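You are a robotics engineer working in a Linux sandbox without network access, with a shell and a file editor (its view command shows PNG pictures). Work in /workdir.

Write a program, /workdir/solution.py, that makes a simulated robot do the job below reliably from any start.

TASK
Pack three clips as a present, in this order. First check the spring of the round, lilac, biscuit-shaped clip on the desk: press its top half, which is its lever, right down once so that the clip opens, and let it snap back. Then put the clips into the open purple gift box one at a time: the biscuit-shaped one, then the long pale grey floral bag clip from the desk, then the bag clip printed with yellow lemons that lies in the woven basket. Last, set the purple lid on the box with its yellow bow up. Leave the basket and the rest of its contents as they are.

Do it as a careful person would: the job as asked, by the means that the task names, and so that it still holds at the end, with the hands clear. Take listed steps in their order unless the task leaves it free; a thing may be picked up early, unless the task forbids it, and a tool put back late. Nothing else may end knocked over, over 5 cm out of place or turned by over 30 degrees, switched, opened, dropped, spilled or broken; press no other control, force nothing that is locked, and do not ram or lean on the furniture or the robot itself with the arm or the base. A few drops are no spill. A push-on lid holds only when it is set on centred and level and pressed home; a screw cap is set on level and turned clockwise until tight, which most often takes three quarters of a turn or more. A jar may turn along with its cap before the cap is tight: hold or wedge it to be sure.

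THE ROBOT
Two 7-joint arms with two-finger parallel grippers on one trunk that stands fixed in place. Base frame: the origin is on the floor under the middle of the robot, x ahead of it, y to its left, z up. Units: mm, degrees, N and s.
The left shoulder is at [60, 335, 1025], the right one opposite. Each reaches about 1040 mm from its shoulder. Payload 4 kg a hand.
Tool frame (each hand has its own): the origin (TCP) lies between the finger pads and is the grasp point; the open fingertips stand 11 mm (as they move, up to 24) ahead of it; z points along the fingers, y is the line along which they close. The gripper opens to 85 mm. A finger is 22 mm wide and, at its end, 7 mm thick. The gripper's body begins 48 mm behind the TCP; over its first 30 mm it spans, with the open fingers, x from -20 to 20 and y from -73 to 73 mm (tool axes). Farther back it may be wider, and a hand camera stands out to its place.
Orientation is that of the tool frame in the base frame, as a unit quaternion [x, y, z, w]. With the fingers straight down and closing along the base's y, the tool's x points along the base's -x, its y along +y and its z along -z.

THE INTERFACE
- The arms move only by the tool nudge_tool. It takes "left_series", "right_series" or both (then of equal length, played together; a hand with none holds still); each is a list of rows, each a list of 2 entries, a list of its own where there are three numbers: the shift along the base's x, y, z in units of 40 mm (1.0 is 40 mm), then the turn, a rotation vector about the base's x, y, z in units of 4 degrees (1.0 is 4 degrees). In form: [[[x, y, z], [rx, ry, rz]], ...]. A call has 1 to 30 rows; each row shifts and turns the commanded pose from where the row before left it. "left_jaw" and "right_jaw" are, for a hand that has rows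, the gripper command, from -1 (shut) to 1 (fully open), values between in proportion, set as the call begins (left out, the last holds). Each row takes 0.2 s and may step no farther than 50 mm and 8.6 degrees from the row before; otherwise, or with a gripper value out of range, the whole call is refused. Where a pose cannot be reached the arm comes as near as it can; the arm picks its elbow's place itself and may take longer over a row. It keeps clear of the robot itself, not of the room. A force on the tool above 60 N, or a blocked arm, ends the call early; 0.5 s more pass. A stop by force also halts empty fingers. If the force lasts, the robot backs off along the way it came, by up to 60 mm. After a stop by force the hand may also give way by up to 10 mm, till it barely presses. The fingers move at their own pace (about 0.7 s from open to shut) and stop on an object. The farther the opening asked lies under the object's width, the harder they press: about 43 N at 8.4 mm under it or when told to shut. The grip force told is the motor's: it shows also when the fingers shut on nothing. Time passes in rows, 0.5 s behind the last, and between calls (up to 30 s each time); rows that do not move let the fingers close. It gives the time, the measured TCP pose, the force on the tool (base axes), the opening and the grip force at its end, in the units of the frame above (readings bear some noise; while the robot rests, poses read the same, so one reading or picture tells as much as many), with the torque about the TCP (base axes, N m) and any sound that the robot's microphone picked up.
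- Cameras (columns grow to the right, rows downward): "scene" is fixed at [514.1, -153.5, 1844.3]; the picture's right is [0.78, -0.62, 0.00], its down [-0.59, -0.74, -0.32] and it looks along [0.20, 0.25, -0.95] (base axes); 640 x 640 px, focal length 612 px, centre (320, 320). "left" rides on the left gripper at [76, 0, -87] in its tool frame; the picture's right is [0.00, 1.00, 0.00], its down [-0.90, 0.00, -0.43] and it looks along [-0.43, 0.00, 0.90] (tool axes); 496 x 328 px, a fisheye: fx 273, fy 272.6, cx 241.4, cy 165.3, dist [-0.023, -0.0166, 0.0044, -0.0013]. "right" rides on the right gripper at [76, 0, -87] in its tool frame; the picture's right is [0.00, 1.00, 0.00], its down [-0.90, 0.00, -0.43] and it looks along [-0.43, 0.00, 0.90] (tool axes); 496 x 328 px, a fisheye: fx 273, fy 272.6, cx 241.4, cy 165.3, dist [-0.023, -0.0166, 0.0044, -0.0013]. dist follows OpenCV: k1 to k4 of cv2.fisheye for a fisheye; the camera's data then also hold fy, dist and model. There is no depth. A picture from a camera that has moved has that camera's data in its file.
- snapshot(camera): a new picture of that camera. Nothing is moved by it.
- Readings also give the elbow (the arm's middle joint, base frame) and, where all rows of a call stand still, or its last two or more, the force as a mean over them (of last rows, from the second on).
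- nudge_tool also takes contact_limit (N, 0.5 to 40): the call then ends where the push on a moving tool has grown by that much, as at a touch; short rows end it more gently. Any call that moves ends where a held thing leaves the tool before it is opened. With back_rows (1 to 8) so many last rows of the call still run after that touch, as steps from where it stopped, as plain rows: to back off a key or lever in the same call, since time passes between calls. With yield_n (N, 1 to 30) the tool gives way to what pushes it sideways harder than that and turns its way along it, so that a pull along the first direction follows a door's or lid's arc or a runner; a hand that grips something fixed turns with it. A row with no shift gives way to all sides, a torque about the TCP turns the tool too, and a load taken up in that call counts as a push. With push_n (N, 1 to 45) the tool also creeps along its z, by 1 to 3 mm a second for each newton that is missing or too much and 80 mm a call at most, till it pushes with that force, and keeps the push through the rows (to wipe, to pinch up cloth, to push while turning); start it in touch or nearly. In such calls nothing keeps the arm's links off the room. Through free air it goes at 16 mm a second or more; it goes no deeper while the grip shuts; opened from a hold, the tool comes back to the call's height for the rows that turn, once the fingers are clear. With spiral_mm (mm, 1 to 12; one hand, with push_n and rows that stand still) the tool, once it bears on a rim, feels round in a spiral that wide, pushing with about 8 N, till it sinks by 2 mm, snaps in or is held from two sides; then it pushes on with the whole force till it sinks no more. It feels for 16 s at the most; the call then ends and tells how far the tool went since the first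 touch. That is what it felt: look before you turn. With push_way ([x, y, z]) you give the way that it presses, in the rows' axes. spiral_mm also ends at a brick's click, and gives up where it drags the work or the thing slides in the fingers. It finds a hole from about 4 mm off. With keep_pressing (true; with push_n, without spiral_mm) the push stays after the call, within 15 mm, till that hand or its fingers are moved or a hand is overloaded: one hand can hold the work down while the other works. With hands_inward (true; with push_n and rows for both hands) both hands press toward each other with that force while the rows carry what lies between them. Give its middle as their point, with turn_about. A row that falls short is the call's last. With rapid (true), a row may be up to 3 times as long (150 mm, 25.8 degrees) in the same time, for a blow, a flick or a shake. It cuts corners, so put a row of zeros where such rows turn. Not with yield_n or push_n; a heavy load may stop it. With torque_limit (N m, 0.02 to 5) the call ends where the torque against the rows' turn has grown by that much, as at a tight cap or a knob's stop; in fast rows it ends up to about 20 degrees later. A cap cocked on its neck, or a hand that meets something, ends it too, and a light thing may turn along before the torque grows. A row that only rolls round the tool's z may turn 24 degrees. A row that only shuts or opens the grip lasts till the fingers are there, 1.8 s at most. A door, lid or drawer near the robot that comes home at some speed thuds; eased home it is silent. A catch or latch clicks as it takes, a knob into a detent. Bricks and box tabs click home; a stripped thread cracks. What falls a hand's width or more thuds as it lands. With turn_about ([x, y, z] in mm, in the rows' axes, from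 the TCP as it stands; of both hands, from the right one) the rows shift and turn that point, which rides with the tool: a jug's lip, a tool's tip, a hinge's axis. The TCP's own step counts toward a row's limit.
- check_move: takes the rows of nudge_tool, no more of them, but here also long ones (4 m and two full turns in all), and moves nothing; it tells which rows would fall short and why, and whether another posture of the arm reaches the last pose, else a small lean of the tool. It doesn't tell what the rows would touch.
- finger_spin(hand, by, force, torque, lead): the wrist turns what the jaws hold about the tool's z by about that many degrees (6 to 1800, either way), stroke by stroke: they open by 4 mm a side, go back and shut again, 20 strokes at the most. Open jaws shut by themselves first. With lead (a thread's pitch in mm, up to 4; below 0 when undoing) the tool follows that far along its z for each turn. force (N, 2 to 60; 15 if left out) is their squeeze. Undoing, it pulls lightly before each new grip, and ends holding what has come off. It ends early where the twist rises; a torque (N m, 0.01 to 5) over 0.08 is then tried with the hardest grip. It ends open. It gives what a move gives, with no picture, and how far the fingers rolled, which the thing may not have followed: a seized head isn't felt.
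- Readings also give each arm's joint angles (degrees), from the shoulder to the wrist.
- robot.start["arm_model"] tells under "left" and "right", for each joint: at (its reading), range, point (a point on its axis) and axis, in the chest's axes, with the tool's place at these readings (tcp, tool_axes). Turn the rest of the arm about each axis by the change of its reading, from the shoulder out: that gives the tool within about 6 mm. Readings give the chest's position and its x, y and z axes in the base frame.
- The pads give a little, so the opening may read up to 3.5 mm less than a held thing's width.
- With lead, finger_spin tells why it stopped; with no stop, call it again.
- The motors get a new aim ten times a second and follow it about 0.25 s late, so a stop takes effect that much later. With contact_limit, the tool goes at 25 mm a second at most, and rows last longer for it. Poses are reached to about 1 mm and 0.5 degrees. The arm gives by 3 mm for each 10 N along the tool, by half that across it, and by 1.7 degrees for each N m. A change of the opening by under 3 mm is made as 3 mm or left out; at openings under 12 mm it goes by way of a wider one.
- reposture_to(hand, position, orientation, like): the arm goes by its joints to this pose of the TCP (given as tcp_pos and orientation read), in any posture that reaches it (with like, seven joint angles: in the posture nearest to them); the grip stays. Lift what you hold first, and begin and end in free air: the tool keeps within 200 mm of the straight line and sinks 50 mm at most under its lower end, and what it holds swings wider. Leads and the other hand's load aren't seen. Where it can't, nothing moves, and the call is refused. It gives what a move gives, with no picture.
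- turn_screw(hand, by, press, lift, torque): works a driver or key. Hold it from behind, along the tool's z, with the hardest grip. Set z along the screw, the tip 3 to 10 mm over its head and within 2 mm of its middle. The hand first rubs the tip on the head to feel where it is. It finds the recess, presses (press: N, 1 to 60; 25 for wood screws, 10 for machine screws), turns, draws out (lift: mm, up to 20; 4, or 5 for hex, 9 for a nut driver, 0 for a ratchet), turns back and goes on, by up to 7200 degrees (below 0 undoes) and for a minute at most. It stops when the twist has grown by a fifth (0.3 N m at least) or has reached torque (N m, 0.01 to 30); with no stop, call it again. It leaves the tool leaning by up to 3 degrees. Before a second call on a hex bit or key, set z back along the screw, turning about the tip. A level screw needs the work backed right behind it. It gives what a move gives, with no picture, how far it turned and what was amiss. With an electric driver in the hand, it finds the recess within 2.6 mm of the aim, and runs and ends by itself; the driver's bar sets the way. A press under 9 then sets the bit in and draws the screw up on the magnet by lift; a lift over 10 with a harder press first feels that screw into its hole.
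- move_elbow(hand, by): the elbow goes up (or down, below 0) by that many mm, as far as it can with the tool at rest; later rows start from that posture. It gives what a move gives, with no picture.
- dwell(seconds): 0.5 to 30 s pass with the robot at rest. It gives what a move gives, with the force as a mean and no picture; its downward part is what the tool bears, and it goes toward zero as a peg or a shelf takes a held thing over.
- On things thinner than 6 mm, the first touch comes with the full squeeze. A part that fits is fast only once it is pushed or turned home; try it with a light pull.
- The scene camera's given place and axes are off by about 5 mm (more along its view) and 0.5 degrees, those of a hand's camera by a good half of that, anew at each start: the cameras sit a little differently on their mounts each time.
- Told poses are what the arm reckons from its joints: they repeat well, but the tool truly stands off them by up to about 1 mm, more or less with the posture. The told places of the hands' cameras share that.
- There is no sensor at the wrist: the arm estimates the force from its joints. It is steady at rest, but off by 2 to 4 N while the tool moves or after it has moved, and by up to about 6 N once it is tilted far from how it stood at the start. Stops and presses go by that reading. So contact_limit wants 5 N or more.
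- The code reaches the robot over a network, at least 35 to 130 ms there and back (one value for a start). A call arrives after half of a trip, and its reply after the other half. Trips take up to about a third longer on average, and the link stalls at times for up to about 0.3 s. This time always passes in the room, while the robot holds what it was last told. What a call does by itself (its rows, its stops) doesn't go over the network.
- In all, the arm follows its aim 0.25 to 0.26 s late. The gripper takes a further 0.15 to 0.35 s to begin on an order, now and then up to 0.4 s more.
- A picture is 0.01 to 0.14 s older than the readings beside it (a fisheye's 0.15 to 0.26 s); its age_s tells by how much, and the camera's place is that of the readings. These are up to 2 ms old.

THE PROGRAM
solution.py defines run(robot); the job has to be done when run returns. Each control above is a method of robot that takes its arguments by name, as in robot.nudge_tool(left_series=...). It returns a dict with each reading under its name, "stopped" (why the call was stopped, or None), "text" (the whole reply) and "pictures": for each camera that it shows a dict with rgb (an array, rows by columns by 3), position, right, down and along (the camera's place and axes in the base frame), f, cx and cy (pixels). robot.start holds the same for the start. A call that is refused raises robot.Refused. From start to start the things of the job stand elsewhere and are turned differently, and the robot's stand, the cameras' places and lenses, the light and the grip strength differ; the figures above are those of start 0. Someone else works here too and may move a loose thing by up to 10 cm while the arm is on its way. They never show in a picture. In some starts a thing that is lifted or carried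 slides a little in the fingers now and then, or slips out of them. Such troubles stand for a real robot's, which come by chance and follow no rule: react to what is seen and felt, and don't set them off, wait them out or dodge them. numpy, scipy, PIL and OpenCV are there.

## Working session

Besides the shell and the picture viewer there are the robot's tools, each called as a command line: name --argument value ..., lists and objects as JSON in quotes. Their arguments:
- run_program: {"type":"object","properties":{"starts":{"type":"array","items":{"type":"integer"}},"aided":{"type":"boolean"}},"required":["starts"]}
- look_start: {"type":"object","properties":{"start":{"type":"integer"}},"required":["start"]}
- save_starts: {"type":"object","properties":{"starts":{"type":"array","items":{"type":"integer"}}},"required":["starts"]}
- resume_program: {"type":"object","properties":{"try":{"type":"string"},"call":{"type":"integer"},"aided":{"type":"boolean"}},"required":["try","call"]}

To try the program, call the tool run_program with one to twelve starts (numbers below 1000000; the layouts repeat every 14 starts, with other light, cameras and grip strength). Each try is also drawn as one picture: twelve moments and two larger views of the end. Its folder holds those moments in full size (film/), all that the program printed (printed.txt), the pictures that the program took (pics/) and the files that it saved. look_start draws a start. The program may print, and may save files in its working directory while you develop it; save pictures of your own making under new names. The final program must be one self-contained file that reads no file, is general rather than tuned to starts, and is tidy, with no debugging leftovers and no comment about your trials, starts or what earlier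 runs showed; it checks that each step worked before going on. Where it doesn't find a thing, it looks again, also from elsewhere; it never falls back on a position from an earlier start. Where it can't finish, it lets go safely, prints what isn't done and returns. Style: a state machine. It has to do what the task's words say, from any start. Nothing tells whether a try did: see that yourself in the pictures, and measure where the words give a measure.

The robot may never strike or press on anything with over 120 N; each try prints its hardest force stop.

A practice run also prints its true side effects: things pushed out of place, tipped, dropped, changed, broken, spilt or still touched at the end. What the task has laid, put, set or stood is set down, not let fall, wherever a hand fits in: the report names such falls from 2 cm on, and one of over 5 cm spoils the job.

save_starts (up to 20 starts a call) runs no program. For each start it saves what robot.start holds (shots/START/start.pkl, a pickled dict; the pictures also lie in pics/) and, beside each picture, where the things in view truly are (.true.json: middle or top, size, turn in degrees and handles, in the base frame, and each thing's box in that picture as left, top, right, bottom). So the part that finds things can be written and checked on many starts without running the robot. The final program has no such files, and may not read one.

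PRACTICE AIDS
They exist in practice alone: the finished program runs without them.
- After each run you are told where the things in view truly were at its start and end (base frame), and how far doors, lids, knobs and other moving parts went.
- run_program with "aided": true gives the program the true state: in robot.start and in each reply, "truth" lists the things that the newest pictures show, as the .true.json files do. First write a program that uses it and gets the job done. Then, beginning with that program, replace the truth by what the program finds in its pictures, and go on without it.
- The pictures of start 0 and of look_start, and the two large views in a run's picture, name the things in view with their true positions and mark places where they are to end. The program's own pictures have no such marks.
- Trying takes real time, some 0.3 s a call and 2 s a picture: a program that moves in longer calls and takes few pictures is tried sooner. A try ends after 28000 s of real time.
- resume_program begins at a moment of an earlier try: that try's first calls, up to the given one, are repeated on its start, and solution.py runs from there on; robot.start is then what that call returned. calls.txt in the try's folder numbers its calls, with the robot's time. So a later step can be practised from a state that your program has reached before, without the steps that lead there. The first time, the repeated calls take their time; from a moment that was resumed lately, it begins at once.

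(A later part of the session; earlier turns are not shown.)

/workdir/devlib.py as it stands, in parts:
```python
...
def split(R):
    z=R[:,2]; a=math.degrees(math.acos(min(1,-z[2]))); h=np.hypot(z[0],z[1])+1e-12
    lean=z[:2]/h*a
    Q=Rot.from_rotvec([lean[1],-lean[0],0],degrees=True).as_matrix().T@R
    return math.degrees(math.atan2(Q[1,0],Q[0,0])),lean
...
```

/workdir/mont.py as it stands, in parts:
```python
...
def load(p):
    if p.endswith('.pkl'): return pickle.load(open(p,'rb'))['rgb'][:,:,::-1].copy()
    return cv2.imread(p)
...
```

run_program --starts '[1,6,8,11]' --aided true

```text
start 1: the program ran to its end; ended at 236 s after 158 calls; force stops 0; side effects: none; picture: runs/007_start1/film.png
truly, at the start (base frame, mm): biscuit clip lever middle [618.0, 125.0, 770.0], turned to -0.0 degrees (shut 0.0, open 16.0); biscuit shaped clip middle [617.0, 125.0, 764.0], turned -51.0 degrees; gift box middle [495.0, 35.0, 808.0], turned -7.0 degrees; grey floral bag clip middle [776.0, -86.0, 765.0], turned -163.0 degrees; lemon print bag clip middle [780.0, 333.0, 775.0], turned -69.0 degrees; box lid middle [571.0, -292.0, 786.0], turned -166.0 degrees
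truly, at the end (base frame, mm): biscuit clip lever middle [513.0, 50.0, 774.0], turned to -0.0 degrees (shut 0.0, open 16.0); gift box middle [494.0, 35.0, 808.0], turned -7.0 degrees; grey floral bag clip middle [473.0, 16.0, 778.0], turned 125.0 degrees; lemon print bag clip middle [471.0, 61.0, 783.0], turned -126.0 degrees; box lid middle [494.0, 36.0, 857.0], turned 173.0 degrees; floral pocket mirror middle [741.0, 455.0, 765.0], turned -130.0 degrees; lemon print bag clip lever middle [468.0, 64.0, 788.0], turned to -0.0 degrees (shut 0.0, open 20.0)
truly, parts that move: biscuit clip lever turns from 0 (shut) to 16 (open) degrees: -0 at the start, -0 to 16 on the way, -0 at the end; grey floral bag clip lever turns from 0 (shut) to 20 (open) degrees: -0 at the start, -0 to -0 on the way, -0 at the end; lemon print bag clip lever turns from 0 (shut) to 20 (open) degrees: -0 at the start, -0 to -0 on the way, -0 at the end; label maker power key slides from 0 (shut) to 2 (open) mm: -0 at the start, -0 to -0 on the way, -0 at the end; label maker print key slides from 0 (shut) to 2 (open) mm: -0 at the start, -0 to -0 on the way, -0 at the end; label maker space key slides from 0 (shut) to 2 (open) mm: -0 at the start, -0 to -0 on the way, -0 at the end; label maker letter Z key slides from 0 (shut) to 2 (open) mm: -0 at the start, -0 to -0 on the way, -0 at the end; label maker letter X key slides from 0 (shut) to 2 (open) mm: -0 at the start, -0 to -0 on the way, -0 at the end
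[1.0, -0.9, -0.6] g17.9/33.3 q[70, 19, 71, -56]  
    214.3 r n2 [491.0, 34.7, 921.8] h-2 l0 F[1.1, -0.7, -1.4] g17.9/33.4 q[70, 19, 70, -56]  
    215.2 r n2 [492.0, 35.5, 920.5] h-2 l0 F[-0.3, -0.5, -0.7] g17.9/33.8 q[70, 19, 70, -56]  
    216.1 r n2 [492.2, 35.1, 921.5] h-3 l0 F[0.7, -0.5, -0.8] g17.9/33.1 q[70, 18, 71, -56]  
  in hand over lid [ 0.9  0.2 31.5] yaw 174.9 tilt 0 z [863.0, 917.0] True
  CAP lid in box frame [ -2.   -0.2 130. ] yaw -1.0 tilt 0 box [495.0, 35.0, 808.0]
    218.5 r n2 [492.2, 35.1, 888.3] h-2 l1 F[0.2, -1.6, 1.3] g17.9/33.8 q[73, 20, 66, -56] CL ["stopped in row 2 (right hand): the force on the tool changed by as much as was asked; the commanded pose now lies on the row's line, as far along as the tool got"]
  CAP left 3.1 [-1.1  0.9 97. ] tilt 0 box [494.0, 34.0, 808.0]
  in hand on lid [ 0.9  0.3 31.3] yaw 174.1 tilt 0 z [831.0, 883.0] True
    219.5 r n2 [492.6, 35.1, 933.7] h-2 l1 F[0.3, -0.9, -1.0] g17.9/33.1 q[69, 19, 72, -55]  
  box z [760.0, 857.0]
    220.5 r n2 [489.3, 37.2, 964.2] h-2 l0 F[0.0, -1.4, -0.1] g17.9/33.4 q[66, 18, 77, -54]  
    221.5 r n2 [490.1, 35.4, 921.9] h-2 l0 F[0.6, -0.9, -1.3] g17.9/33.2 q[70, 19, 71, -55]  
    222.5 r n2 [489.9, 36.8, 921.9] h-2 l0 F[0.7, -0.6, -1.1] g17.9/33.4 q[70, 19, 71, -55]  
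    223.4 r n2 [491.0, 36.2, 923.0] h-2 l0 F[0.7, -1.6, -0.5] g17.9/33.5 q[70, 19, 71, -55]  
    224.4 r n2 [489.9, 37.0, 921.8] h-2 l0 F[0.5, -0.7, -0.4] g17.9/33.3 q[70, 19, 71, -55]  
    225.3 r n2 [490.1, 35.5, 921.9] h-2 l0 F[0.1, -0.7, -0.8] g17.9/34.0 q[70, 19, 71, -55]  
  in hand over lid [ 1.   0.5 30.9] yaw 174.7 tilt 1 z [864.0, 917.0] True
  CAP lid in box frame [ -2.1   0.7 131. ] yaw 1.0 tilt 1 box [493.0, 34.0, 808.0]
    227.8 r n2 [492.7, 36.4, 888.5] h-1 l0 F[0.6, -2.6, -0.9] g17.9/33.2 q[73, 21, 66, -56] CL ["stopped in row 2 (right hand): the force on the tool changed by as much as was asked; the commanded pose now lies on the row's line, as far along as the tool got"]
  CAP left 2.3 [-0.1  1.  98. ] tilt 0 box [494.0, 35.0, 808.0]
  in hand on lid [ 1.1  0.4 30.5] yaw 174.5 tilt 0 z [832.0, 884.0] True
    230.2 r n6 [492.8, 36.4, 888.7] h-1 l0 F[0.6, -2.6, -0.6] g39.5/0.1 q[73, 21, 66, -56]  
    231.2 r n2 [492.5, 36.3, 934.4] h-1 l1 F[1.0, -1.5, -1.2] g39.5/0.1 q[69, 20, 72, -55]  
    232.8 r n3 [442.8, 35.8, 957.0] h0 l15 F[0.0, -0.6, 0.3] g84.8/0.1 q[88, 28, 58, -69]  
    236.0 r n12 [399.9, -418.2, 1029.6] h-0 l0 F[-0.3, 0.0, -0.2] g84.8/0.1 q[102, 2, 71, 13]

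start 6: the program crashed; ended at 11 s after 4 calls; force stops 0; side effects: none; picture: runs/007_start6/film.png
truly, at the start (base frame, mm): biscuit clip lever middle [665.0, 96.0, 770.0], turned to -0.0 degrees (shut 0.0, open 16.0); biscuit shaped clip middle [664.0, 96.0, 764.0], turned -51.0 degrees; gift box middle [707.0, -166.0, 808.0], turned -107.0 degrees; grey floral bag clip middle [848.0, -185.0, 765.0], turned -26.0 degrees; lemon print bag clip middle [880.0, 283.0, 775.0], turned -69.0 degrees; box lid middle [699.0, -495.0, 786.0], turned 134.0 degrees
truly, at the end (base frame, mm): biscuit clip lever middle [665.0, 96.0, 770.0], turned to -0.0 degrees (shut 0.0, open 16.0); biscuit shaped clip middle [664.0, 96.0, 764.0], turned -51.0 degrees; gift box middle [707.0, -166.0, 808.0], turned -107.0 degrees; grey floral bag clip middle [848.0, -185.0, 765.0], turned -26.0 degrees; lemon print bag clip middle [880.0, 283.0, 775.0], turned -69.0 degrees; box lid middle [699.0, -495.0, 786.0], turned 134.0 degrees; grey floral bag clip lever middle [847.0, -187.0, 772.0], turned to -0.0 degrees (shut 0.0, open 20.0); blue card offcut middle [910.0, -370.0, 760.0], turned -28.0 degrees; empty tape core middle [1000.0, -50.0, 767.0], turned -90.0 degrees; label maker power key middle [1037.0, -192.0, 801.0], slid to -0.0 (shut 0.0, open 2.0); label maker print key middle [1037.0, -248.0, 801.0], slid to -0.0 (shut 0.0, open 2.0); long marker cap middle [871.0, 182.0, 775.0], turned 83.0 degrees; label maker space key middle [1060.0, -210.0, 801.0], slid to -0.0 (shut 0.0, open 2.0); label maker delete key middle [1060.0, -248.0, 801.0], slid to -0.0 (shut 0.0, open 2.0); label maker letter Z key middle [1075.0, -191.0, 801.0], slid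 to -0.0 (shut 0.0, open 2.0)
truly, parts that move: biscuit clip lever turns from 0 (shut) to 16 (open) degrees: -0 at the start, -0 to -0 on the way, -0 at the end; grey floral bag clip lever turns from 0 (shut) to 20 (open) degrees: -0 at the start, -0 to -0 on the way, -0 at the end; label maker power key slides from 0 (shut) to 2 (open) mm: -0 at the start, -0 to -0 on the way, -0 at the end; label maker print key slides from 0 (shut) to 2 (open) mm: -0 at the start, -0 to -0 on the way, -0 at the end; label maker space key slides from 0 (shut) to 2 (open) mm: -0 at the start, -0 to -0 on the way, -0 at the end; label maker delete key slides from 0 (shut) to 2 (open) mm: -0 at the start, -0 to -0 on the way, -0 at the end; label maker letter Z key slides from 0 (shut) to 2 (open) mm: -0 at the start, -0 to -0 on the way, -0 at the end
    5.4 l n24 [400.5, 417.8, 1029.9] h0 l0 F[0.1, -1.0, 0.2] g85.3/0.0 q[102, 0, 71, 14]  
    5.4 r n24 [400.4, -419.4, 1029.1] h-0 l0 F[-0.4, 0.9, 1.3] g85.3/0.0 q[103, 10, 71, 6]  
    9.6 r n11 [653.6, -154.1, 951.1] h-54 l13 F[-0.8, 1.0, 1.5] g85.3/0.0 q[59, 86, 108, -108]  ['right hand out of reach, approached as far as the arm can: row 10 (row 10: joint 1 at its end (1 is at the shoulder); short by 43.0 mm and 6.0 degrees)']
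    10.5 r n2 [653.9, -153.2, 951.3] h-54 l13 F[-0.8, 0.2, 1.6] g85.3/0.1 q[59, 81, 104, -107]  ['right hand out of reach, approached as far as the arm can: row 1 (row 1: joint 1 at its end (1 is at the shoulder); short by 42.0 mm and 6.0 degrees)']
Traceback (most recent call last):
  File "solution.py", line 632, in run
    for sw in (-80,0,80): look(hh,R.true(BOX).at+UP*BOX_HEIGHT,190 if sw else 150,'box',swing=sw)
                          ~~~~^^^^^^^^^^^^^^^^^^^^^^^^^^^^^^^^^^^^^^^^^^^^^^^^^^^^^^^^^^^^^^^^^^^
  File "solution.py", line 619, in look
    A.park(other(h)); A.travel(h,v.tool,gap=FULL_GAP); shoot(h,tag); return True
                      ~~~~~~~~^^^^^^^^^^^^^^^^^^^^^^^
  File "solution.py", line 541, in travel
    self.move(hand, *self.waypoints(hand, goal, height), gap=gap)
    ~~~~~~~~~^^^^^^^^^^^^^^^^^^^^^^^^^^^^^^^^^^^^^^^^^^^^^^^^^^^^
  File "solution.py", line 530, in move
    raise Setback(f'the {hand} hand fell short')
<run_path>.Setback: the right hand fell short

start 8: the program ran to its end; ended at 269 s after 180 calls; force stops 0; side effects: none; picture: runs/007_start8/film.png
truly, at the start (base frame, mm): biscuit clip lever middle [557.0, 115.0, 770.0], turned to -0.0 degrees (shut 0.0, open 16.0); gift box middle [541.0, -23.0, 808.0], turned 166.0 degrees; grey floral bag clip middle [804.0, -186.0, 765.0], turned -142.0 degrees; lemon print bag clip middle [830.0, 283.0, 775.0], turned -69.0 degrees; box lid middle [731.0, -527.0, 786.0], turned 102.0 degrees
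truly, at the end (base frame, mm): biscuit clip lever middle [522.0, -33.0, 774.0], turned to -0.0 degrees (shut 0.0, open 16.0); gift box middle [541.0, -23.0, 808.0], turned 166.0 degrees; grey floral bag clip middle [573.0, -3.0, 769.0], turned -59.0 degrees; box lid middle [541.0, -22.0, 857.0], turned -15.0 degrees
truly, parts that move: biscuit clip lever turns from 0 (shut) to 16 (open) degrees: -0 at the start, -0 to 16 on the way, -0 at the end; grey floral bag clip lever turns from 0 (shut) to 20 (open) degrees: -0 at the start, -0 to -0 on the way, -0 at the end; lemon print bag clip lever turns from 0 (shut) to 20 (open) degrees: -0 at the start, -0 to -0 on the way, -0 at the end; correction tape supply reel turns from 0 (shut) to 360 (open) degrees: -0 at the start, -0 to -0 on the way, -0 at the end; label maker power key slides from 0 (shut) to 2 (open) mm: -0 at the start, -0 to -0 on the way, -0 at the end; label maker print key slides from 0 (shut) to 2 (open) mm: -0 at the start, -0 to -0 on the way, -0 at the end; label maker space key slides from 0 (shut) to 2 (open) mm: -0 at the start, -0 to -0 on the way, -0 at the end; label maker delete key slides from 0 (shut) to 2 (open) mm: -0 at the start, -0 to -0 on the way, -0 at the end
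 F[0.6, 0.3, -0.6] g17.2/22.5 q[68, 7, 70, -44]  
    245.8 r n2 [543.8, -20.8, 920.7] h-7 l0 F[0.4, 0.3, -0.5] g17.2/22.5 q[68, 7, 70, -44]  
    246.8 r n2 [544.5, -21.8, 922.0] h-7 l0 F[0.0, 0.0, -0.2] g17.2/23.1 q[68, 7, 70, -44]  
    247.7 r n2 [543.1, -21.5, 920.9] h-7 l0 F[-0.7, 1.0, -0.1] g17.2/22.7 q[69, 6, 70, -44]  
  in hand over lid [ 1.  -0.4 30.9] yaw -5.8 tilt 0 z [864.0, 916.0] True
  CAP lid in box frame [ -2.4  -2.7 130. ] yaw 1.0 tilt 0 box [541.0, -23.0, 808.0]
    249.2 r n2 [543.4, -21.1, 913.6] h-7 l0 F[-0.5, 0.8, 1.3] g17.2/21.9 q[69, 6, 69, -44] CL ["stopped in row 1 (right hand): the force on the tool changed by as much as was asked; the commanded pose now lies on the row's line, as far along as the tool got"]
  CAP left 28.5 [ -2.4  -2.7 123. ] tilt 0 box [541.0, -23.0, 808.0]
  in hand on lid [ 0.7  0.  30.6] yaw -4.7 tilt 0 z [856.0, 910.0] True
    250.5 r n2 [543.4, -20.8, 959.2] h-7 l0 F[-0.8, 0.4, -0.9] g17.2/22.2 q[65, 6, 75, -44]  
  box z [760.0, 857.0]
    251.5 r n2 [540.4, -22.9, 963.5] h-9 l0 F[-0.3, 1.6, -1.3] g17.2/22.3 q[65, 6, 76, -46]  
    253.2 r n2 [541.0, -22.0, 922.1] h-9 l0 F[-0.7, 0.3, -0.7] g17.2/22.6 q[69, 6, 70, -46]  
    254.2 r n2 [540.1, -23.1, 920.2] h-10 l0 F[0.5, 1.4, 0.1] g17.2/22.5 q[69, 6, 70, -46]  
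    255.1 r n2 [539.8, -22.6, 921.1] h-9 l0 F[-0.5, 0.5, 0.1] g17.2/22.2 q[69, 6, 70, -46]  
    256.1 r n2 [541.0, -21.8, 920.6] h-10 l0 F[0.0, 0.9, -0.6] g17.2/22.2 q[70, 6, 69, -46]  
    257.0 r n2 [540.4, -23.5, 920.3] h-9 l0 F[0.0, 1.7, -0.8] g17.2/22.6 q[70, 6, 69, -46]  
  in hand over lid [ 0.7  0.4 30.3] yaw -4.9 tilt 1 z [863.0, 917.0] True
  CAP lid in box frame [ -0.2   1.  130. ] yaw 0.0 tilt 1 box [541.0, -23.0, 808.0]
    259.6 r n2 [541.1, -22.1, 887.1] h-10 l0 F[-2.3, 0.7, 1.8] g17.2/22.6 q[72, 6, 65, -46] CL ["stopped in row 2 (right hand): the force on the tool changed by as much as was asked; the commanded pose now lies on the row's line, as far along as the tool got"]
  CAP left 2.4 [ 0.2 -1.  97. ] tilt 0 box [541.0, -23.0, 808.0]
  in hand on lid [ 0.  -0.1 30.1] yaw -5.4 tilt 0 z [831.0, 883.0] True
    261.8 r n6 [540.9, -22.2, 886.7] h-10 l0 F[-0.8, 0.7, -0.1] g40.3/0.1 q[72, 6, 65, -46]  
    263.5 r n2 [540.9, -21.9, 930.8] h-10 l0 F[-0.2, 0.1, 0.2] g40.3/0.0 q[68, 6, 71, -46]  
    264.9 r n4 [491.4, -9.2, 957.4] h-15 l15 F[-0.7, 1.1, -0.4] g85.3/0.0 q[86, 16, 57, -67]  
    268.4 r n11 [400.8, -419.5, 1030.1] h-0 l0 F[0.2, 1.6, 0.6] g85.3/0.1 q[102, -1, 71, 16]

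start 11: the program ran to its end; ended at 242 s after 163 calls; force stops 0; side effects: none; picture: runs/007_start11/film.png
truly, at the start (base frame, mm): biscuit clip lever middle [685.0, 73.0, 770.0], turned to -0.0 degrees (shut 0.0, open 16.0); biscuit shaped clip middle [686.0, 73.0, 764.0], turned 104.0 degrees; gift box middle [578.0, -40.0, 808.0], turned 89.0 degrees; grey floral bag clip middle [762.0, -146.0, 765.0], turned -160.0 degrees; box lid middle [759.0, -377.0, 786.0], turned 11.0 degrees
truly, at the end (base frame, mm): biscuit clip lever middle [598.0, -59.0, 774.0], turned to -0.0 degrees (shut 0.0, open 16.0); gift box middle [579.0, -40.0, 808.0], turned 88.0 degrees; lemon print bag clip middle [557.0, -61.0, 777.0], turned 130.0 degrees; box lid middle [579.0, -40.0, 857.0], turned -3.0 degrees
truly, parts that move: biscuit clip lever turns from 0 (shut) to 16 (open) degrees: -0 at the start, -0 to 16 on the way, -0 at the end; grey floral bag clip lever turns from 0 (shut) to 20 (open) degrees: -0 at the start, -0 to -0 on the way, -0 at the end; lemon print bag clip lever turns from 0 (shut) to 20 (open) degrees: -0 at the start, -0 to -0 on the way, -0 at the end; label maker power key slides from 0 (shut) to 2 (open) mm: -0 at the start, -0 to -0 on the way, -0 at the end; label maker print key slides from 0 (shut) to 2 (open) mm: -0 at the start, -0 to -0 on the way, -0 at the end; label maker space key slides from 0 (shut) to 2 (open) mm: -0 at the start, -0 to -0 on the way, -0 at the end; label maker delete key slides from 0 (shut) to 2 (open) mm: -0 at the start, -0 to -0 on the way, -0 at the end; label maker letter Z key slides from 0 (shut) to 2 (open) mm: -0 at the start, -0 to -0 on the way, -0 at the end
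6, 1.4] g17.3/22.2 q[62, 22, 76, -40]  
  box z [760.0, 857.0]
    219.6 r n2 [581.2, -36.1, 964.1] h4 l0 F[2.0, -1.1, -1.0] g17.3/22.3 q[56, 21, 82, -37]  
    220.7 r n2 [581.2, -36.2, 923.3] h4 l0 F[4.4, -0.3, 0.8] g17.3/22.3 q[61, 22, 76, -38]  
    221.7 r n2 [581.2, -36.1, 922.8] h5 l0 F[4.0, -0.2, 1.4] g17.3/21.8 q[61, 22, 76, -38]  
    222.6 r n2 [580.0, -35.6, 922.9] h4 l0 F[3.8, -1.9, 1.0] g17.3/22.3 q[61, 22, 75, -38]  
    223.7 r n2 [581.0, -36.1, 922.5] h4 l0 F[3.5, -1.2, 0.2] g17.3/22.2 q[61, 22, 76, -38]  
  in hand over lid [ 0.  -0.1 31.5] yaw -5.2 tilt 1 z [864.0, 917.0] True
  CAP lid in box frame [  4.1  -1.9 131. ] yaw 1.0 tilt 1 box [579.0, -40.0, 808.0]
    225.3 r n2 [581.2, -35.6, 914.8] h4 l0 F[2.2, -1.1, 1.9] g17.3/22.7 q[62, 22, 74, -38] CL ["stopped in row 1 (right hand): the force on the tool changed by as much as was asked; the commanded pose now lies on the row's line, as far along as the tool got"]
  CAP left 28.0 [  3.1  -2.9 123. ] tilt 1 box [579.0, -40.0, 808.0]
  in hand on lid [ 0.6  1.4 31.8] yaw -5.2 tilt 1 z [856.0, 910.0] True
    226.3 r n2 [581.3, -35.8, 959.5] h4 l0 F[3.1, -0.2, -0.8] g17.3/22.2 q[56, 20, 81, -37]  
  box z [760.0, 857.0]
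    227.3 r n2 [578.0, -39.5, 964.3] h3 l0 F[1.4, -0.2, 1.2] g17.3/21.9 q[58, 20, 81, -38]  
    229.1 r n2 [578.3, -39.4, 923.1] h3 l0 F[2.6, 0.6, -0.2] g17.3/22.7 q[62, 20, 75, -38]  
    230.0 r n2 [578.2, -40.2, 921.8] h3 l0 F[1.2, -0.5, -0.2] g17.3/21.9 q[63, 21, 74, -39]  
    231.0 r n2 [578.4, -39.6, 922.1] h3 l0 F[2.8, 0.1, -1.3] g17.3/22.4 q[62, 20, 75, -38]  
  in hand over lid [ 0.7  0.5 32.1] yaw -5.2 tilt 1 z [863.0, 917.0] True
  CAP lid in box frame [  0.   0. 130.] yaw 0.0 tilt 1 box [579.0, -40.0, 808.0]
    233.5 r n2 [578.9, -39.2, 888.6] h3 l0 F[1.5, -2.0, 3.1] g17.3/22.7 q[66, 21, 70, -39] CL ["stopped in row 2 (right hand): the force on the tool changed by as much as was asked; the commanded pose now lies on the row's line, as far along as the tool got"]
  CAP left 2.6 [ 0. -1. 97.] tilt 0 box [579.0, -40.0, 808.0]
  in hand on lid [ 0.9  0.9 31.6] yaw -4.2 tilt 0 z [831.0, 883.0] True
    235.8 r n6 [578.9, -39.2, 888.6] h3 l0 F[2.1, -1.6, 0.8] g40.5/0.0 q[66, 21, 70, -39]  
    237.5 r n2 [579.1, -40.1, 931.7] h3 l0 F[1.8, -0.2, -0.4] g40.5/0.1 q[62, 20, 76, -38]  
    239.2 r n3 [527.5, -39.9, 957.6] h0 l15 F[2.0, 0.4, -0.4] g85.3/0.0 q[87, 26, 56, -54]  
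    242.1 r n11 [399.2, -418.2, 1030.5] h-0 l0 F[2.0, -0.4, 0.9] g85.3/0.0 q[102, 3, 71, 12]
```

```bash
cd /workdir; for s in 1 8 11; do echo == $s; grep -vE '^    [0-9]' runs/007_start$s/printed.txt | cut -c1-170; grep -E "heard|out of reach|stopped" runs/007_start$s/printed.txt | cut -c1-260; done
```

```text
== 1
PRESS left [631.9 137.4 793.7] tail 39.28940686250036
  z over end 0.6 14.3
  z over end -0.2 16.0
  z over end -0.5 16.0
PICK biscuit clip left [619.7 129.1 786.5] rel 180 lean [  0. -15.   0.] gap 54 cost 1.5
  left -0.0
  in hand shut biscuit clip [-0.2  0.  23.5] yaw 179.6 tilt 0 z [760.0, 768.0] True
  in hand lifted biscuit clip [-0.3 -0.1 23.6] yaw 179.3 tilt 0 z [888.0, 896.0] True
  planned [-1.2  0.  23. ] yaw -180.0 tilt 0.2
  in hand overbox biscuit clip [-0.7 -0.7 23.5] yaw 179.7 tilt 0 z [897.0, 905.0] True
STOW [508.6  45.6 792. ] clip [512.4  48.6 765.5] -142 tilt 0 cost 19.5
  left 0.1
  in hand inbox biscuit clip [ 0.2 -0.7 23.9] yaw 179.8 tilt 0 z [765.0, 773.0] True
  in hand let go biscuit clip [-0.7  0.1 24.9] yaw 179.8 tilt 0 z [764.0, 772.0] True
  packed [512.  50. 764.] -142.3264066601696 0 box [495.  35. 760.]
PICK grey floral clip left [774.9 -82.4 787.6] rel 0 lean [ -0. -30.   0.] gap 43.0 cost 1.8
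  left 0.4
  in hand shut grey floral clip [-8.6 -0.5 20.9] yaw -0.8 tilt 0 z [760.0, 771.0] True
  in hand lifted grey floral clip [-9.5 -0.4 21.3] yaw -0.8 tilt 2 z [883.0, 896.0] True
  planned [-7.8  0.  21. ] yaw 0.3 tilt 1.8
  in hand overbox grey floral clip [-8.5  0.4 21.7] yaw -1.1 tilt 7 z [893.0, 912.0] True
STOW [475.3  19.6 803.2] clip [475.1  19.4 775.3] -142 tilt 7 cost 22.8
  left 0.8
  in hand inbox grey floral clip [-8.2  0.6 21.5] yaw -1.2 tilt 7 z [771.0, 791.0] True
  in hand let go grey floral clip [-9.3  0.7 24.1] yaw -0.8 tilt 13 z [763.0, 793.0] True
  packed [474.  19. 763.] -143.0 13 box [495.  35. 760.]
PICK lemon clip left [796.1 339.8 795. ] rel -22 lean [-0. -5.  0.] gap 47.3 cost 5.4
  left -0.1
  in hand shut lemon clip [-21.1   3.9  18.8] yaw 15.9 tilt 0 z [769.0, 781.0] True
  in hand lifted lemon clip [-21.1   3.6  19.3] yaw 15.9 tilt 2 z [886.0, 899.0] True
  planned [-19.    0.   18.9] yaw 0.0 tilt 1.6
  in hand overbox lemon clip [-20.9   4.3  18.4] yaw 15.2 tilt 0 z [899.0, 910.0] True
STOW [496.   33.7 805.3] clip [485.4  47.3 779.3] -52 tilt 0 cost 18.0
  left 3.5
  in hand inbox lemon clip [-21.2   4.   19. ] yaw 14.3 tilt 1 z [782.0, 794.0] True
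  in hand let go lemon clip [-39.5   1.3  24. ] yaw 16.3 tilt 22 z [763.0, 804.0] True
  packed [472.  60. 763.] -36.0 22 box [495.  35. 760.]
PICK lid right [ 571.  -292.   816.9] rel -175 lean [0. 0. 0.] gap 44 cost 0.0
  left 0.5
  in hand shut lid [ 0.9 -0.2 31.5] yaw 175.1 tilt 0 z [760.0, 812.0] True
  in hand lifted lid [ 0.4 -0.3 31.4] yaw 175.1 tilt 1 z [877.0, 931.0] True
  planned [ 0.   0.  30.9] yaw 175.0 tilt 0.1
  in hand side lid [ 1.4  0.4 31.3] yaw 174.8 tilt 1 z [916.0, 969.0] True
  in hand over lid [ 0.9  0.2 31.5] yaw 174.9 tilt 0 z [863.0, 917.0] True
  CAP lid in box frame [ -2.   -0.2 130. ] yaw -1.0 tilt 0 box [495.0, 35.0, 808.0]
  CAP left 3.1 [-1.1  0.9 97. ] tilt 0 box [494.0, 34.0, 808.0]
  in hand on lid [ 0.9  0.3 31.3] yaw 174.1 tilt 0 z [831.0, 883.0] True
  box z [760.0, 857.0]
  in hand over lid [ 1.   0.5 30.9] yaw 174.7 tilt 1 z [864.0, 917.0] True
  CAP lid in box frame [ -2.1   0.7 131. ] yaw 1.0 tilt 1 box [493.0, 34.0, 808.0]
  CAP left 2.3 [-0.1  1.  98. ] tilt 0 box [494.0, 35.0, 808.0]
  in hand on lid [ 1.1  0.4 30.5] yaw 174.5 tilt 0 z [832.0, 884.0] True
    55.8 l n3 [632.8, 138.0, 794.3] h129 l0 F[-0.8, 0.6, 5.7] g0.0/33.6 q[70, -17, 58, -137]  ['heard: thud']
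    218.5 r n2 [492.2, 35.1, 888.3] h-2 l1 F[0.2, -1.6, 1.3] g17.9/33.8 q[73, 20, 66, -56] CL ["stopped in row 2 (right hand): the force on the tool changed by as much as was asked; the commanded pose now lies on the row's line, as far along as the tool got"]
    227.8 r n2 [492.7, 36.4, 888.5] h-1 l0 F[0.6, -2.6, -0.9] g17.9/33.2 q[73, 21, 66, -56] CL ["stopped in row 2 (right hand): the force on the tool changed by as much as was asked; the commanded pose now lies on the row's line, as far along as the tool got"]
== 8
PRESS left [553.6  93.8 793.7] tail -99.18054195762615
  z over end 1.0 13.5
  z over end 0.1 16.0
  z over end -0.1 16.0
PICK biscuit clip left [556.8 120.8 786.5] rel 0 lean [ -0. -15.   0.] gap 54 cost 1.5
  left -0.2
  in hand shut biscuit clip [-37.3  71.6  12.8] yaw 6.7 tilt 0 z [760.0, 768.0] True
SETBACK empty
  now {'name': 'biscuit shaped clip', 'centre': [492.0, 165.0, 764.0], 'size': [41.0, 41.0, 8.0], 'yaw': 177.0, 'tilt': 0, 'foot_top_z': [760.0, 768.0]}
PICK biscuit clip left [492.2 168.8 786.5] rel 0 lean [  0. -15.   0.] gap 54 cost 1.5
  left -0.0
  in hand shut biscuit clip [-2.5  0.5 22.9] yaw -0.3 tilt 0 z [760.0, 768.0] True
  in hand lifted biscuit clip [-2.3  0.  23.4] yaw 0.3 tilt 0 z [888.0, 897.0] True
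  planned [-1.2  0.  23. ] yaw -0.0 tilt 0.2
  in hand overbox biscuit clip [-1.9  0.  22.8] yaw 0.2 tilt 0 z [898.0, 906.0] True
STOW [526.2 -31.9 792. ] clip [522.1 -34.4 765.5] -149 tilt 0 cost 17.5
  left -0.1
  in hand inbox biscuit clip [-2.7  0.1 23. ] yaw 0.1 tilt 0 z [765.0, 774.0] True
  in hand let go biscuit clip [-2.9  0.  23.9] yaw -0.2 tilt 0 z [764.0, 772.0] True
  packed [522. -34. 764.] -149.3310733502851 0 box [541. -23. 760.]
PICK grey floral clip left [ 790.8 -169.1  787.7] rel 0 lean [  0. -35.   0.] gap 38.0 cost 4.3
  left -0.4
  in hand shut grey floral clip [ 3.8  0.4 30.1] yaw 0.1 tilt 0 z [760.0, 771.0] True
  in hand lifted grey floral clip [ 3.2  0.6 31.3] yaw 0.2 tilt 1 z [887.0, 900.0] True
  planned [ 4.8  0.  30.4] yaw 0.2 tilt 1.5
  in hand overbox grey floral clip [ 3.4 -0.8 31.5] yaw -0.0 tilt 14 z [882.0, 911.0] True
STOW [561.  -11.  806.2] clip [573.1  -3.7 774.1] 31 tilt 14 cost 15.7
  left 0.4
  in hand inbox grey floral clip [ 3.4 -0.6 30.9] yaw -0.0 tilt 14 z [764.0, 794.0] True
  in hand let go grey floral clip [-0.6  0.1 40.2] yaw -0.0 tilt 0 z [764.0, 775.0] True
  packed [573.  -4. 764.] 31.0 0 box [541. -23. 760.]
PICK lemon clip left [843.4 285.7 800.1] rel -12 lean [ 10.1 -14.8   0. ] gap 45.65 cost 10.4
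  left -0.3
  in hand shut lemon clip [-20.8   5.   19.9] yaw 10.1 tilt 0 z [769.0, 781.0] True
  in hand lifted lemon clip [-20.4   5.2  20.6] yaw 9.1 tilt 3 z [881.0, 896.0] True
  planned [-20.2   0.   21.2] yaw 0.9 tilt 9.7
  in hand overbox lemon clip [-20.    4.2  20.3] yaw 9.9 tilt 2 z [893.0, 905.0] True
STOW [556.  -32.2 807.9] clip [552.5 -18.  777. ] -59 tilt 8 cost 13.4
  left -0.5
  in hand inbox lemon clip [-20.2   4.7  20.4] yaw 9.9 tilt 1 z [776.0, 788.0] True
  in hand let go lemon clip [-20.9   3.6  21.6] yaw 6.9 tilt 1 z [775.0, 787.0] True
  packed [549. -19. 775.] -53.0 1 box [541. -23. 760.]
PICK lid right [ 731.  -527.   816.9] rel 5 lean [0. 0. 0.] gap 44 cost 0.0
  left 0.3
  in hand shut lid [ 0.4  0.4 31.3] yaw -6.0 tilt 0 z [760.0, 813.0] True
  in hand lifted lid [ 0.8 -0.6 30.8] yaw -6.0 tilt 1 z [877.0, 931.0] True
  planned [ 0.   0.  30.9] yaw -5.0 tilt 0.4
  in hand side lid [ 1.2 -0.2 31. ] yaw -5.9 tilt 1 z [917.0, 971.0] True
  in hand over lid [ 0.3 -0.1 30.7] yaw -5.7 tilt 0 z [863.0, 916.0] True
  CAP lid in box frame [  1.5  -1.7 130. ] yaw -2.0 tilt 0 box [541.0, -23.0, 808.0]
  CAP left 28.9 [  0.5  -1.9 123. ] tilt 0 box [541.0, -23.0, 808.0]
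  in hand on lid [ 1.   0.  30.7] yaw -5.7 tilt 0 z [857.0, 909.0] True
  box z [760.0, 857.0]
  in hand over lid [ 1.  -0.4 30.9] yaw -5.8 tilt 0 z [864.0, 916.0] True
  CAP lid in box frame [ -2.4  -2.7 130. ] yaw 1.0 tilt 0 box [541.0, -23.0, 808.0]
  CAP left 28.5 [ -2.4  -2.7 123. ] tilt 0 box [541.0, -23.0, 808.0]
  in hand on lid [ 0.7  0.  30.6] yaw -4.7 tilt 0 z [856.0, 910.0] True
  box z [760.0, 857.0]
  in hand over lid [ 0.7  0.4 30.3] yaw -4.9 tilt 1 z [863.0, 917.0] True
  CAP lid in box frame [ -0.2   1.  130. ] yaw 0.0 tilt 1 box [541.0, -23.0, 808.0]
  CAP left 2.4 [ 0.2 -1.  97. ] tilt 0 box [541.0, -23.0, 808.0]
  in hand on lid [ 0.  -0.1 30.1] yaw -5.4 tilt 0 z [831.0, 883.0] True
    60.4 l n3 [554.4, 92.9, 793.8] h-99 l0 F[-2.7, -1.2, 10.0] g0.0/19.0 q[83, 17, 50, 61]  ['heard: thud']
    240.0 r n2 [540.1, -21.0, 913.7] h-10 l0 F[-0.9, -0.5, 1.5] g17.2/22.5 q[70, 6, 68, -47] CL ["stopped in row 1 (right hand): the force on the tool changed by as much as was asked; the commanded pose now lies on the row's line, as far along as the tool got"
    249.2 r n2 [543.4, -21.1, 913.6] h-7 l0 F[-0.5, 0.8, 1.3] g17.2/21.9 q[69, 6, 69, -44] CL ["stopped in row 1 (right hand): the force on the tool changed by as much as was asked; the commanded pose now lies on the row's line, as far along as the tool got"]
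    259.6 r n2 [541.1, -22.1, 887.1] h-10 l0 F[-2.3, 0.7, 1.8] g17.2/22.6 q[72, 6, 65, -46] CL ["stopped in row 2 (right hand): the force on the tool changed by as much as was asked; the commanded pose now lies on the row's line, as far along as the tool got"]
== 11
PRESS left [667.6  68.5 793.7] tail -165.54757174890702
  z over end 1.7 9.6
  z over end -0.1 16.0
  z over end -0.4 16.0
PICK biscuit clip left [688.1  73.8 786. ] rel 0 lean [  0. -10.   0.] gap 54 cost 2.0
  left 0.4
  in hand shut biscuit clip [-1.9 -0.1 22.8] yaw 0.2 tilt 0 z [760.0, 768.0] True
  in hand lifted biscuit clip [-1.9  0.1 22.6] yaw -0.1 tilt 4 z [886.0, 898.0] True
  planned [-0.6  0.  22.2] yaw 0.3 tilt 3.9
  in hand overbox biscuit clip [-0.4 -0.4 22.5] yaw -0.0 tilt 8 z [896.0, 910.0] True
STOW [591.4 -53.9 793.4] clip [595.8 -58.5 768. ] -46 tilt 7 cost 17.8
  left 0.1
  in hand inbox biscuit clip [-0.2 -0.6 22.4] yaw -0.0 tilt 8 z [765.0, 778.0] True
  in hand let go biscuit clip [-1.6 -0.5 26.3] yaw -0.1 tilt 0 z [764.0, 772.0] True
  packed [597. -59. 764.] -45.80692945510237 0 box [578. -40. 760.]
PICK grey floral clip right [ 766.2 -157.6  787.5] rel 0 lean [  0. -20.   0.] gap 44.0 cost 0.2
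  left 0.1
  in hand shut grey floral clip [-18.8   0.4  16.1] yaw 0.1 tilt 0 z [760.0, 771.0] True
  in hand lifted grey floral clip [-19.3   0.2  16.4] yaw 1.5 tilt 4 z [886.0, 900.0] True
  planned [-19.2   0.   16.4] yaw 0.7 tilt 4.1
  in hand overbox grey floral clip [-20.2   0.8  16.6] yaw 1.6 tilt 8 z [895.0, 910.0] True
STOW [582.7 -15.  795.1] clip [572.1 -22.4 767.8] 52 tilt 8 cost 23.2
  left -0.1
  in hand inbox grey floral clip [-20.    0.3  16.3] yaw 1.3 tilt 8 z [765.0, 781.0] True
  in hand let go grey floral clip [-21.    1.6  20.3] yaw 0.3 tilt 0 z [764.0, 775.0] True
  packed [573. -24. 764.] 51.0 0 box [578. -40. 760.]
PICK lemon clip left [843.4 285.7 800.1] rel -12 lean [ 10.1 -14.8   0. ] gap 45.65 cost 10.4
  left 0.0
  in hand shut lemon clip [-19.9   5.9  20. ] yaw 11.6 tilt 0 z [769.0, 780.0] True
  in hand lifted lemon clip [-20.1   4.8  20.7] yaw 10.9 tilt 3 z [883.0, 898.0] True
  planned [-20.2   0.   21.2] yaw 1.0 tilt 9.8
  in hand overbox lemon clip [-21.3   4.   19.8] yaw 11.8 tilt 2 z [895.0, 907.0] True
STOW [577.4 -56.1 808.6] clip [590.4 -49.5 777.7] -136 tilt 8 cost 17.9
  left 1.0
  in hand inbox lemon clip [-22.9   3.3  18.2] yaw 9.2 tilt 7 z [776.0, 796.0] True
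  in hand let go lemon clip [-17.5   5.2  19.5] yaw 5.2 tilt 13 z [770.0, 799.0] True
  packed [585. -46. 769.] -131.99999999999997 15 box [578. -40. 760.]
PICK lid right [ 759.  -377.   816.9] rel 5 lean [0. 0. 0.] gap 44 cost 0.0
  left -0.9
  in hand shut lid [-0.3  1.4 31.3] yaw -6.3 tilt 0 z [760.0, 813.0] True
  in hand lifted lid [-0.2  0.6 31.7] yaw -5.6 tilt 1 z [876.0, 931.0] True
  planned [ 0.   0.  30.9] yaw -5.0 tilt 1.2
  in hand side lid [ 0.7  0.9 31.6] yaw -6.2 tilt 0 z [916.0, 969.0] True
  in hand over lid [ 0.4  0.7 31.5] yaw -5.3 tilt 0 z [864.0, 917.0] True
  CAP lid in box frame [  0.  -1. 131.] yaw -1.0 tilt 0 box [578.0, -40.0, 808.0]
  CAP left 2.0 [ 1. -1. 97.] tilt 0 box [579.0, -40.0, 808.0]
  in hand on lid [ 0.5  0.2 31.7] yaw -5.2 tilt 0 z [831.0, 883.0] True
  box z [760.0, 857.0]
  in hand over lid [ 0.  -0.1 31.5] yaw -5.2 tilt 1 z [864.0, 917.0] True
  CAP lid in box frame [  4.1  -1.9 131. ] yaw 1.0 tilt 1 box [579.0, -40.0, 808.0]
  CAP left 28.0 [  3.1  -2.9 123. ] tilt 1 box [579.0, -40.0, 808.0]
  in hand on lid [ 0.6  1.4 31.8] yaw -5.2 tilt 1 z [856.0, 910.0] True
  box z [760.0, 857.0]
  in hand over lid [ 0.7  0.5 32.1] yaw -5.2 tilt 1 z [863.0, 917.0] True
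  CAP lid in box frame [  0.   0. 130.] yaw 0.0 tilt 1 box [579.0, -40.0, 808.0]
  CAP left 2.6 [ 0. -1. 97.] tilt 0 box [579.0, -40.0, 808.0]
  in hand on lid [ 0.9  0.9 31.6] yaw -4.2 tilt 0 z [831.0, 883.0] True
    63.8 l n3 [667.9, 68.0, 793.6] h-75 l0 F[-1.2, 2.2, 5.2] g0.0/20.9 q[51, 5, 67, 50]  ['heard: thud']
    216.8 r n2 [579.2, -38.7, 888.7] h3 l1 F[1.5, -0.6, 2.4] g17.3/21.9 q[66, 23, 70, -41] CL ["stopped in row 2 (right hand): the force on the tool changed by as much as was asked; the commanded pose now lies on the row's line, as far along as the tool got"]
    225.3 r n2 [581.2, -35.6, 914.8] h4 l0 F[2.2, -1.1, 1.9] g17.3/22.7 q[62, 22, 74, -38] CL ["stopped in row 1 (right hand): the force on the tool changed by as much as was asked; the commanded pose now lies on the row's line, as far along as the tool got"]
    233.5 r n2 [578.9, -39.2, 888.6] h3 l0 F[1.5, -2.0, 3.1] g17.3/22.7 q[66, 21, 70, -39] CL ["stopped in row 2 (right hand): the force on the tool changed by as much as was asked; the commanded pose now lies on the row's line, as far along as the tool got"]
```

```bash
cd /workdir && python3 - <<'E'
import pickle,glob,numpy as np
s=pickle.load(open('shots/6/start.pkl','rb'))
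for h in('left','right'):
    m=s['arm_model'][h]; print(h,m if not isinstance(m,dict) else '')
    if isinstance(m,dict):
        for k,v in m.items():
            if isinstance(v,list) and isinstance(v[0],dict):
                for j in v: print(j)
            else: print(k,v)
print({k:v for k,v in s.items() if 'joint' in k or 'elbow' in k or 'chest' in k})
for r in('007_start1','007_start8','007_start11'):
  print(r)
  for f in sorted(glob.glob(f'runs/{r}/p*.pkl')):
    p=pickle.load(open(f,'rb')); h=p['camera']
    if h=='scene' or p['tag'][-4:] in('near','down','held','sed','eady','idup','idon'): continue
    print(f.split('/')[-1][:20].ljust(20),h[0],np.round(p['read'][h+'_tcp_pos']).astype(int),np.round(p['read'][h+'_joint angles']).astype(int),np.round(p['read'][h+'_elbow']).astype(int))
  if r=='007_start1': break
E
cat runs/007_start6/calls.txt | cut -c1-300
```

```text
left 
at [-0.56, 14.74, -32.89, 77.85, 7.95, 89.66, 148.5]
range [[-175.0, 175.0], [-126.0, 126.0], [-175.0, 175.0], [2.0, 145.0], [-175.0, 175.0], [-117.0, 117.0], [-175.0, 175.0]]
point [[60.0, 330.0, -128.4], [59.9, 335.4, 0.0], [113.4, 342.3, 203.5], [163.7, 337.4, 407.8], [338.1, 223.1, 407.5], [428.3, 167.6, 407.0], [428.3, 167.4, 239.5]]
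axis [[0.0, 0.0, -1.0], [-0.0098, 1.0, 0.0], [0.2545, 0.0025, 0.9671], [0.5169, 0.8448, -0.1382], [0.8526, -0.5225, -0.0054], [0.5225, 0.8526, 0.0], [0.0004, -0.0002, -1.0]]
slides [False, False, False, False, False, False, False]
tcp [428.3, 167.4, 97.5]
tool_axes [[-1.0, 0.0, -0.0004], [0.0, 1.0, -0.0002], [0.0004, -0.0002, -1.0]]
right 
at [121.02, -27.49, 73.33, 89.25, 26.62, 98.18, 134.36]
range [[-175.0, 175.0], [-126.0, 126.0], [-175.0, 175.0], [2.0, 145.0], [-175.0, 175.0], [-117.0, 117.0], [-175.0, 175.0]]
point [[60.0, -330.0, -128.4], [64.6, -327.2, 0.0], [120.1, -407.2, 186.6], [165.8, -486.7, 376.1], [305.9, -335.7, 408.9], [379.1, -260.8, 424.2], [379.4, -260.6, 256.7]]
axis [[0.0, 0.0, 1.0], [-0.857, -0.5153, 0.0], [-0.2379, 0.3956, -0.8871], [-0.6838, 0.5805, 0.4422], [-0.6929, -0.7065, -0.144], [-0.7138, 0.7003, -0.0013], [-0.0021, -0.0003, 1.0]]
slides [False, False, False, False, False, False, False]
tcp [379.7, -260.6, 114.7]
tool_axes [[-1.0, 0.0017, -0.0021], [0.0017, 1.0, 0.0003], [0.0021, 0.0003, -1.0]]
{'left_joint angles': [-0.6, 14.7, -32.9, 77.9, 7.9, 89.7, 148.5], 'left_elbow': [163.8, 336.8, 1433.0], 'right_joint angles': [121.0, -27.5, 73.3, 89.3, 26.6, 98.2, 134.4], 'right_elbow': [166.0, -487.0, 1401.0], 'chest position': [0.1, 0.0, 1024.7], 'chest axes': [[1.0, -0.0002, 0.0], [0.0002, 1.0, 0.0], [0.0, 0.0, 1.0]]}
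007_start1
p02_box.pkl          r [451  61 942] [ 51  36  -3  77  18  67 -91] [ 220 -139 1364]
p03_box.pkl          r [459  -2 902] [ 19  30 -28 101  21  38 -12] [ 260 -267 1390]
p04_box.pkl          r [521  -9 944] [  2  50 -55  70  26  74  70] [ 380 -328 1299]
p05_box.pkl          l [508  84 943] [ -2  36 -37  85   7  61  73] [ 306  346 1366]
p06_box.pkl          l [451  61 902] [ 29  23  -8 109   8  33 -12] [ 206  255 1412]
p07_box.pkl          l [458  -2 942] [ 59  34  17  82   6  66 -92] [ 189  130 1372]
p08_biscuit.pkl      l [582  90 907] [ 42  40  16  77   4  60 -76] [ 269  152 1344]
p09_biscuitside.pkl  l [592  98 894] [ 20  41 -24  86  45  56  86] [ 318  243 1345]
p10_biscuitside.pkl  l [676 103 893] [ 28  70 -11  19  30 103  61] [ 413  153 1170]
p11_biscuitside.pkl  l [650 162 910] [  1  61 -18  39  -6  93  -8] [ 426  332 1233]
p12_biscuitside.pkl  l [610 162 893] [  6  38   0  86 -28  51 -94] [ 319  309 1356]
p13_presshover.pkl   l [631 137 915] [  27   46   19   62  -14   74 -139] [ 335  195 1313]
p15_pressed.pkl      l [633 137 793] [  27   54   18   70  -17   58 -137] [ 368  180 1269]
p16_released.pkl     l [632 138 826] [  26   52   17   68  -15   62 -138] [ 359  187 1284]
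p18_biscuit.pkl      l [641  81 896] [  31   66   20   25   -9  103 -142] [ 395  139 1194]
p19_biscuithover.pkl l [618 127 915] [  1  56 -36  50  16  86 114] [ 408  330 1262]
p23_biscuitoverbox.p l [509  44 924] [ 51  34  17  85   6  58 -78] [ 215  147 1371]
p24_biscuitinbox.pkl l [508  46 792] [ 51  46  16  93   5  40 -81] [ 255  101 1319]
p25_biscuitpacked.pk l [459  -1 936] [ 60  34  19  83   5  64 -91] [ 184  125 1371]
p27_grey.pkl         r [726 -86 897] [ 14  54 -22  53  28  63 -36] [ 391 -254 1273]
p28_greyhover.pkl    l [775 -82 914] [ 18  72 -28  17   4  71  51] [ 441  214 1160]
p32_greyoverbox.pkl  l [475  20 925] [  2  49 -46  72  11  75 100] [ 376  324 1303]
p33_greyinbox.pkl    l [475  19 804] [  3  58 -42  79  16  60 101] [ 416  316 1249]
p34_greypacked.pkl   l [531  71 937] [  1  47 -42  70  14  76  98] [ 363  334 1317]
p36_basket.pkl       l [774 343 965] [-10  63 -22  21   7  91  62] [ 426  404 1220]
p37_lemon.pkl        l [755 377 906] [-17  59 -23  42   6  75  65] [ 401  442 1244]
p38_lemonhover.pkl   l [796 338 915] [-2 68 -7 16  6 90  1] [ 449  347 1185]
p42_lemonoverbox.pkl l [496  35 925] [ 18  34 -24  85  13  58   8] [ 286  261 1373]
p43_lemoninbox.pkl   l [496  32 809] [ 21  44 -19  93  18  42   4] [ 331  231 1331]
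p44_lemonpacked.pkl  l [459  71 937] [ 13  22 -24 105   9  40   5] [ 213  301 1416]
p45_box.pkl          r [459   0 922] [ 13  31 -37  99  26  43 -16] [ 268 -288 1388]
p47_lid.pkl          r [ 534 -329  927] [-41  32 -49 101  19  46  32] [ 223 -480 1383]
p48_lidhover.pkl     r [ 572 -291  915] [-14  38 -32  83  21  65  -2] [ 309 -398 1357]
p52_boxside.pkl      r [ 488 -165  974] [  1  27 -30  89  14  68 -36] [ 250 -333 1400]
p53_boxside.pkl      r [503 235 975] [ 48  62 -23  19  22  93 -58] [ 310  -57 1225]
p54_lidover.pkl      r [492  35 922] [ 27  43 -26  70  18  71 -56] [ 319 -207 1333]
p57_lidover.pkl      r [490  36 922] [ 27  43 -27  70  19  71 -55] [ 318 -207 1334]
p59_capped.pkl       r [443  36 957] [ 35  30 -24  88  28  58 -69] [ 234 -216 1391]
1 5.4 s nudge_tool
2 5.4 s snapshot
3 9.6 s nudge_tool
4 10.5 s nudge_tool
```

```bash
cd /workdir && python3 - <<'E'
import pickle,glob,numpy as np
for k in range(20):
    s=pickle.load(open(f'shots/{k}/start.pkl','rb'))
    print(k,*[(np.round(s[h+'_tcp_pos']).astype(int).tolist(),np.round(s[h+'_joint angles']).astype(int).tolist()) for h in('left','right')])
for r in('007_start1','007_start8','007_start11','007_start6'):
    p=pickle.load(open(f'runs/{r}/p01_scene.pkl','rb'))['read']
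    print(r,[(np.round(p[h+'_joint angles']).astype(int).tolist(),p[h+'_elbow']) for h in('left','right')])
E
```

```text
0 ([434, 150, 1104], [0, 17, -35, 79, 10, 87, 145]) ([431, -160, 1076], [-9, 19, -47, 84, 14, 83, 142])
1 ([411, 206, 1077], [-13, 12, -39, 90, 8, 80, 153]) ([431, -162, 1134], [0, 16, -34, 75, 9, 92, 147])
2 ([341, 159, 1170], [14, 3, -18, 81, 1, 96, 148]) ([433, -154, 1089], [-4, 18, -42, 82, 12, 85, 143])
3 ([433, 156, 1083], [3, 16, -30, 83, 8, 83, 147]) ([412, -203, 1140], [-23, 15, -58, 79, 13, 93, 147])
4 ([413, 202, 1152], [-14, 12, -43, 77, 8, 94, 152]) ([348, -141, 1177], [33, 4, 0, 78, 0, 98, 147])
5 ([398, 230, 1174], [5, 6, -13, 77, 1, 97, 162]) ([358, -117, 1159], [33, 7, -3, 78, 0, 95, 144])
6 ([428, 167, 1122], [-1, 15, -33, 78, 8, 90, 148]) ([380, -260, 1140], [121, -28, 73, 89, 27, 98, 134])
7 ([417, 193, 1096], [-10, 13, -39, 86, 8, 84, 151]) ([425, -174, 1131], [-4, 14, -37, 77, 9, 91, 148])
8 ([430, 164, 1138], [2, 15, -31, 75, 8, 93, 149]) ([416, -196, 1131], [-17, 14, -49, 80, 10, 91, 149])
9 ([371, 62, 1145], [46, 13, 8, 73, -2, 94, 141]) ([446, -310, 1115], [-48, 33, -90, 81, 33, 97, 143])
10 ([337, 543, 1166], [-8, 5, 34, 80, -3, 96, -139]) ([387, -248, 1164], [-29, 6, -49, 80, 5, 95, 161])
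11 ([355, 122, 1156], [32, 7, -4, 79, 0, 94, 145]) ([415, -196, 1083], [-28, 21, -68, 88, 19, 85, 139])
12 ([366, 87, 1159], [31, 11, -9, 74, 2, 96, 140]) ([396, -234, 1154], [-41, 16, -76, 80, 15, 95, 147])
13 ([438, 138, 1132], [5, 18, -32, 72, 9, 93, 145]) ([426, -172, 1088], [-9, 16, -43, 84, 11, 84, 146])
14 ([421, 185, 1073], [-11, 15, -43, 88, 10, 81, 147]) ([350, -138, 1170], [34, 5, 0, 78, 0, 97, 147])
15 ([420, 190, 1142], [-8, 13, -38, 77, 8, 93, 151]) ([349, -139, 1157], [8, 6, -29, 81, 3, 94, 144])
16 ([436, 148, 1079], [0, 18, -36, 82, 10, 83, 144]) ([433, -154, 1108], [2, 16, -32, 79, 9, 88, 146])
17 ([435, 150, 1147], [5, 16, -29, 71, 8, 94, 147]) ([424, -179, 1120], [-10, 15, -43, 80, 10, 89, 147])
18 ([398, 232, 1144], [-42, 25, -90, 82, 25, 98, 136]) ([362, -101, 1166], [37, 9, 0, 74, 0, 96, 143])
19 ([475, 267, 1078], [-32, 26, -62, 82, 23, 86, 150]) ([435, -150, 1071], [-4, 19, -41, 84, 13, 82, 142])
007_start1 [([-21, 8, -7, 102, 1, 71, 14], [110.2, 355.0, 1442.2]), ([-15, 7, 0, 102, 0, 71, 15], [111.0, -348.9, 1442.0])]
007_start8 [([-14, 8, 2, 102, 0, 71, 16], [111.9, 347.9, 1441.9]), ([-27, 8, -14, 102, 2, 71, 13], [108.0, -361.1, 1442.1])]
007_start11 [([6, 7, 24, 102, -3, 71, 18], [115.1, 330.0, 1442.0]), ([-38, 9, -26, 101, 4, 71, 10], [106.1, -373.0, 1441.1])]
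007_start6 [([-14, 7, 0, 102, 0, 71, 14], [111.0, 349.0, 1442.1]), ([112, -11, 120, 103, 10, 71, 6], [102.0, -396.0, 1439.1])]
```

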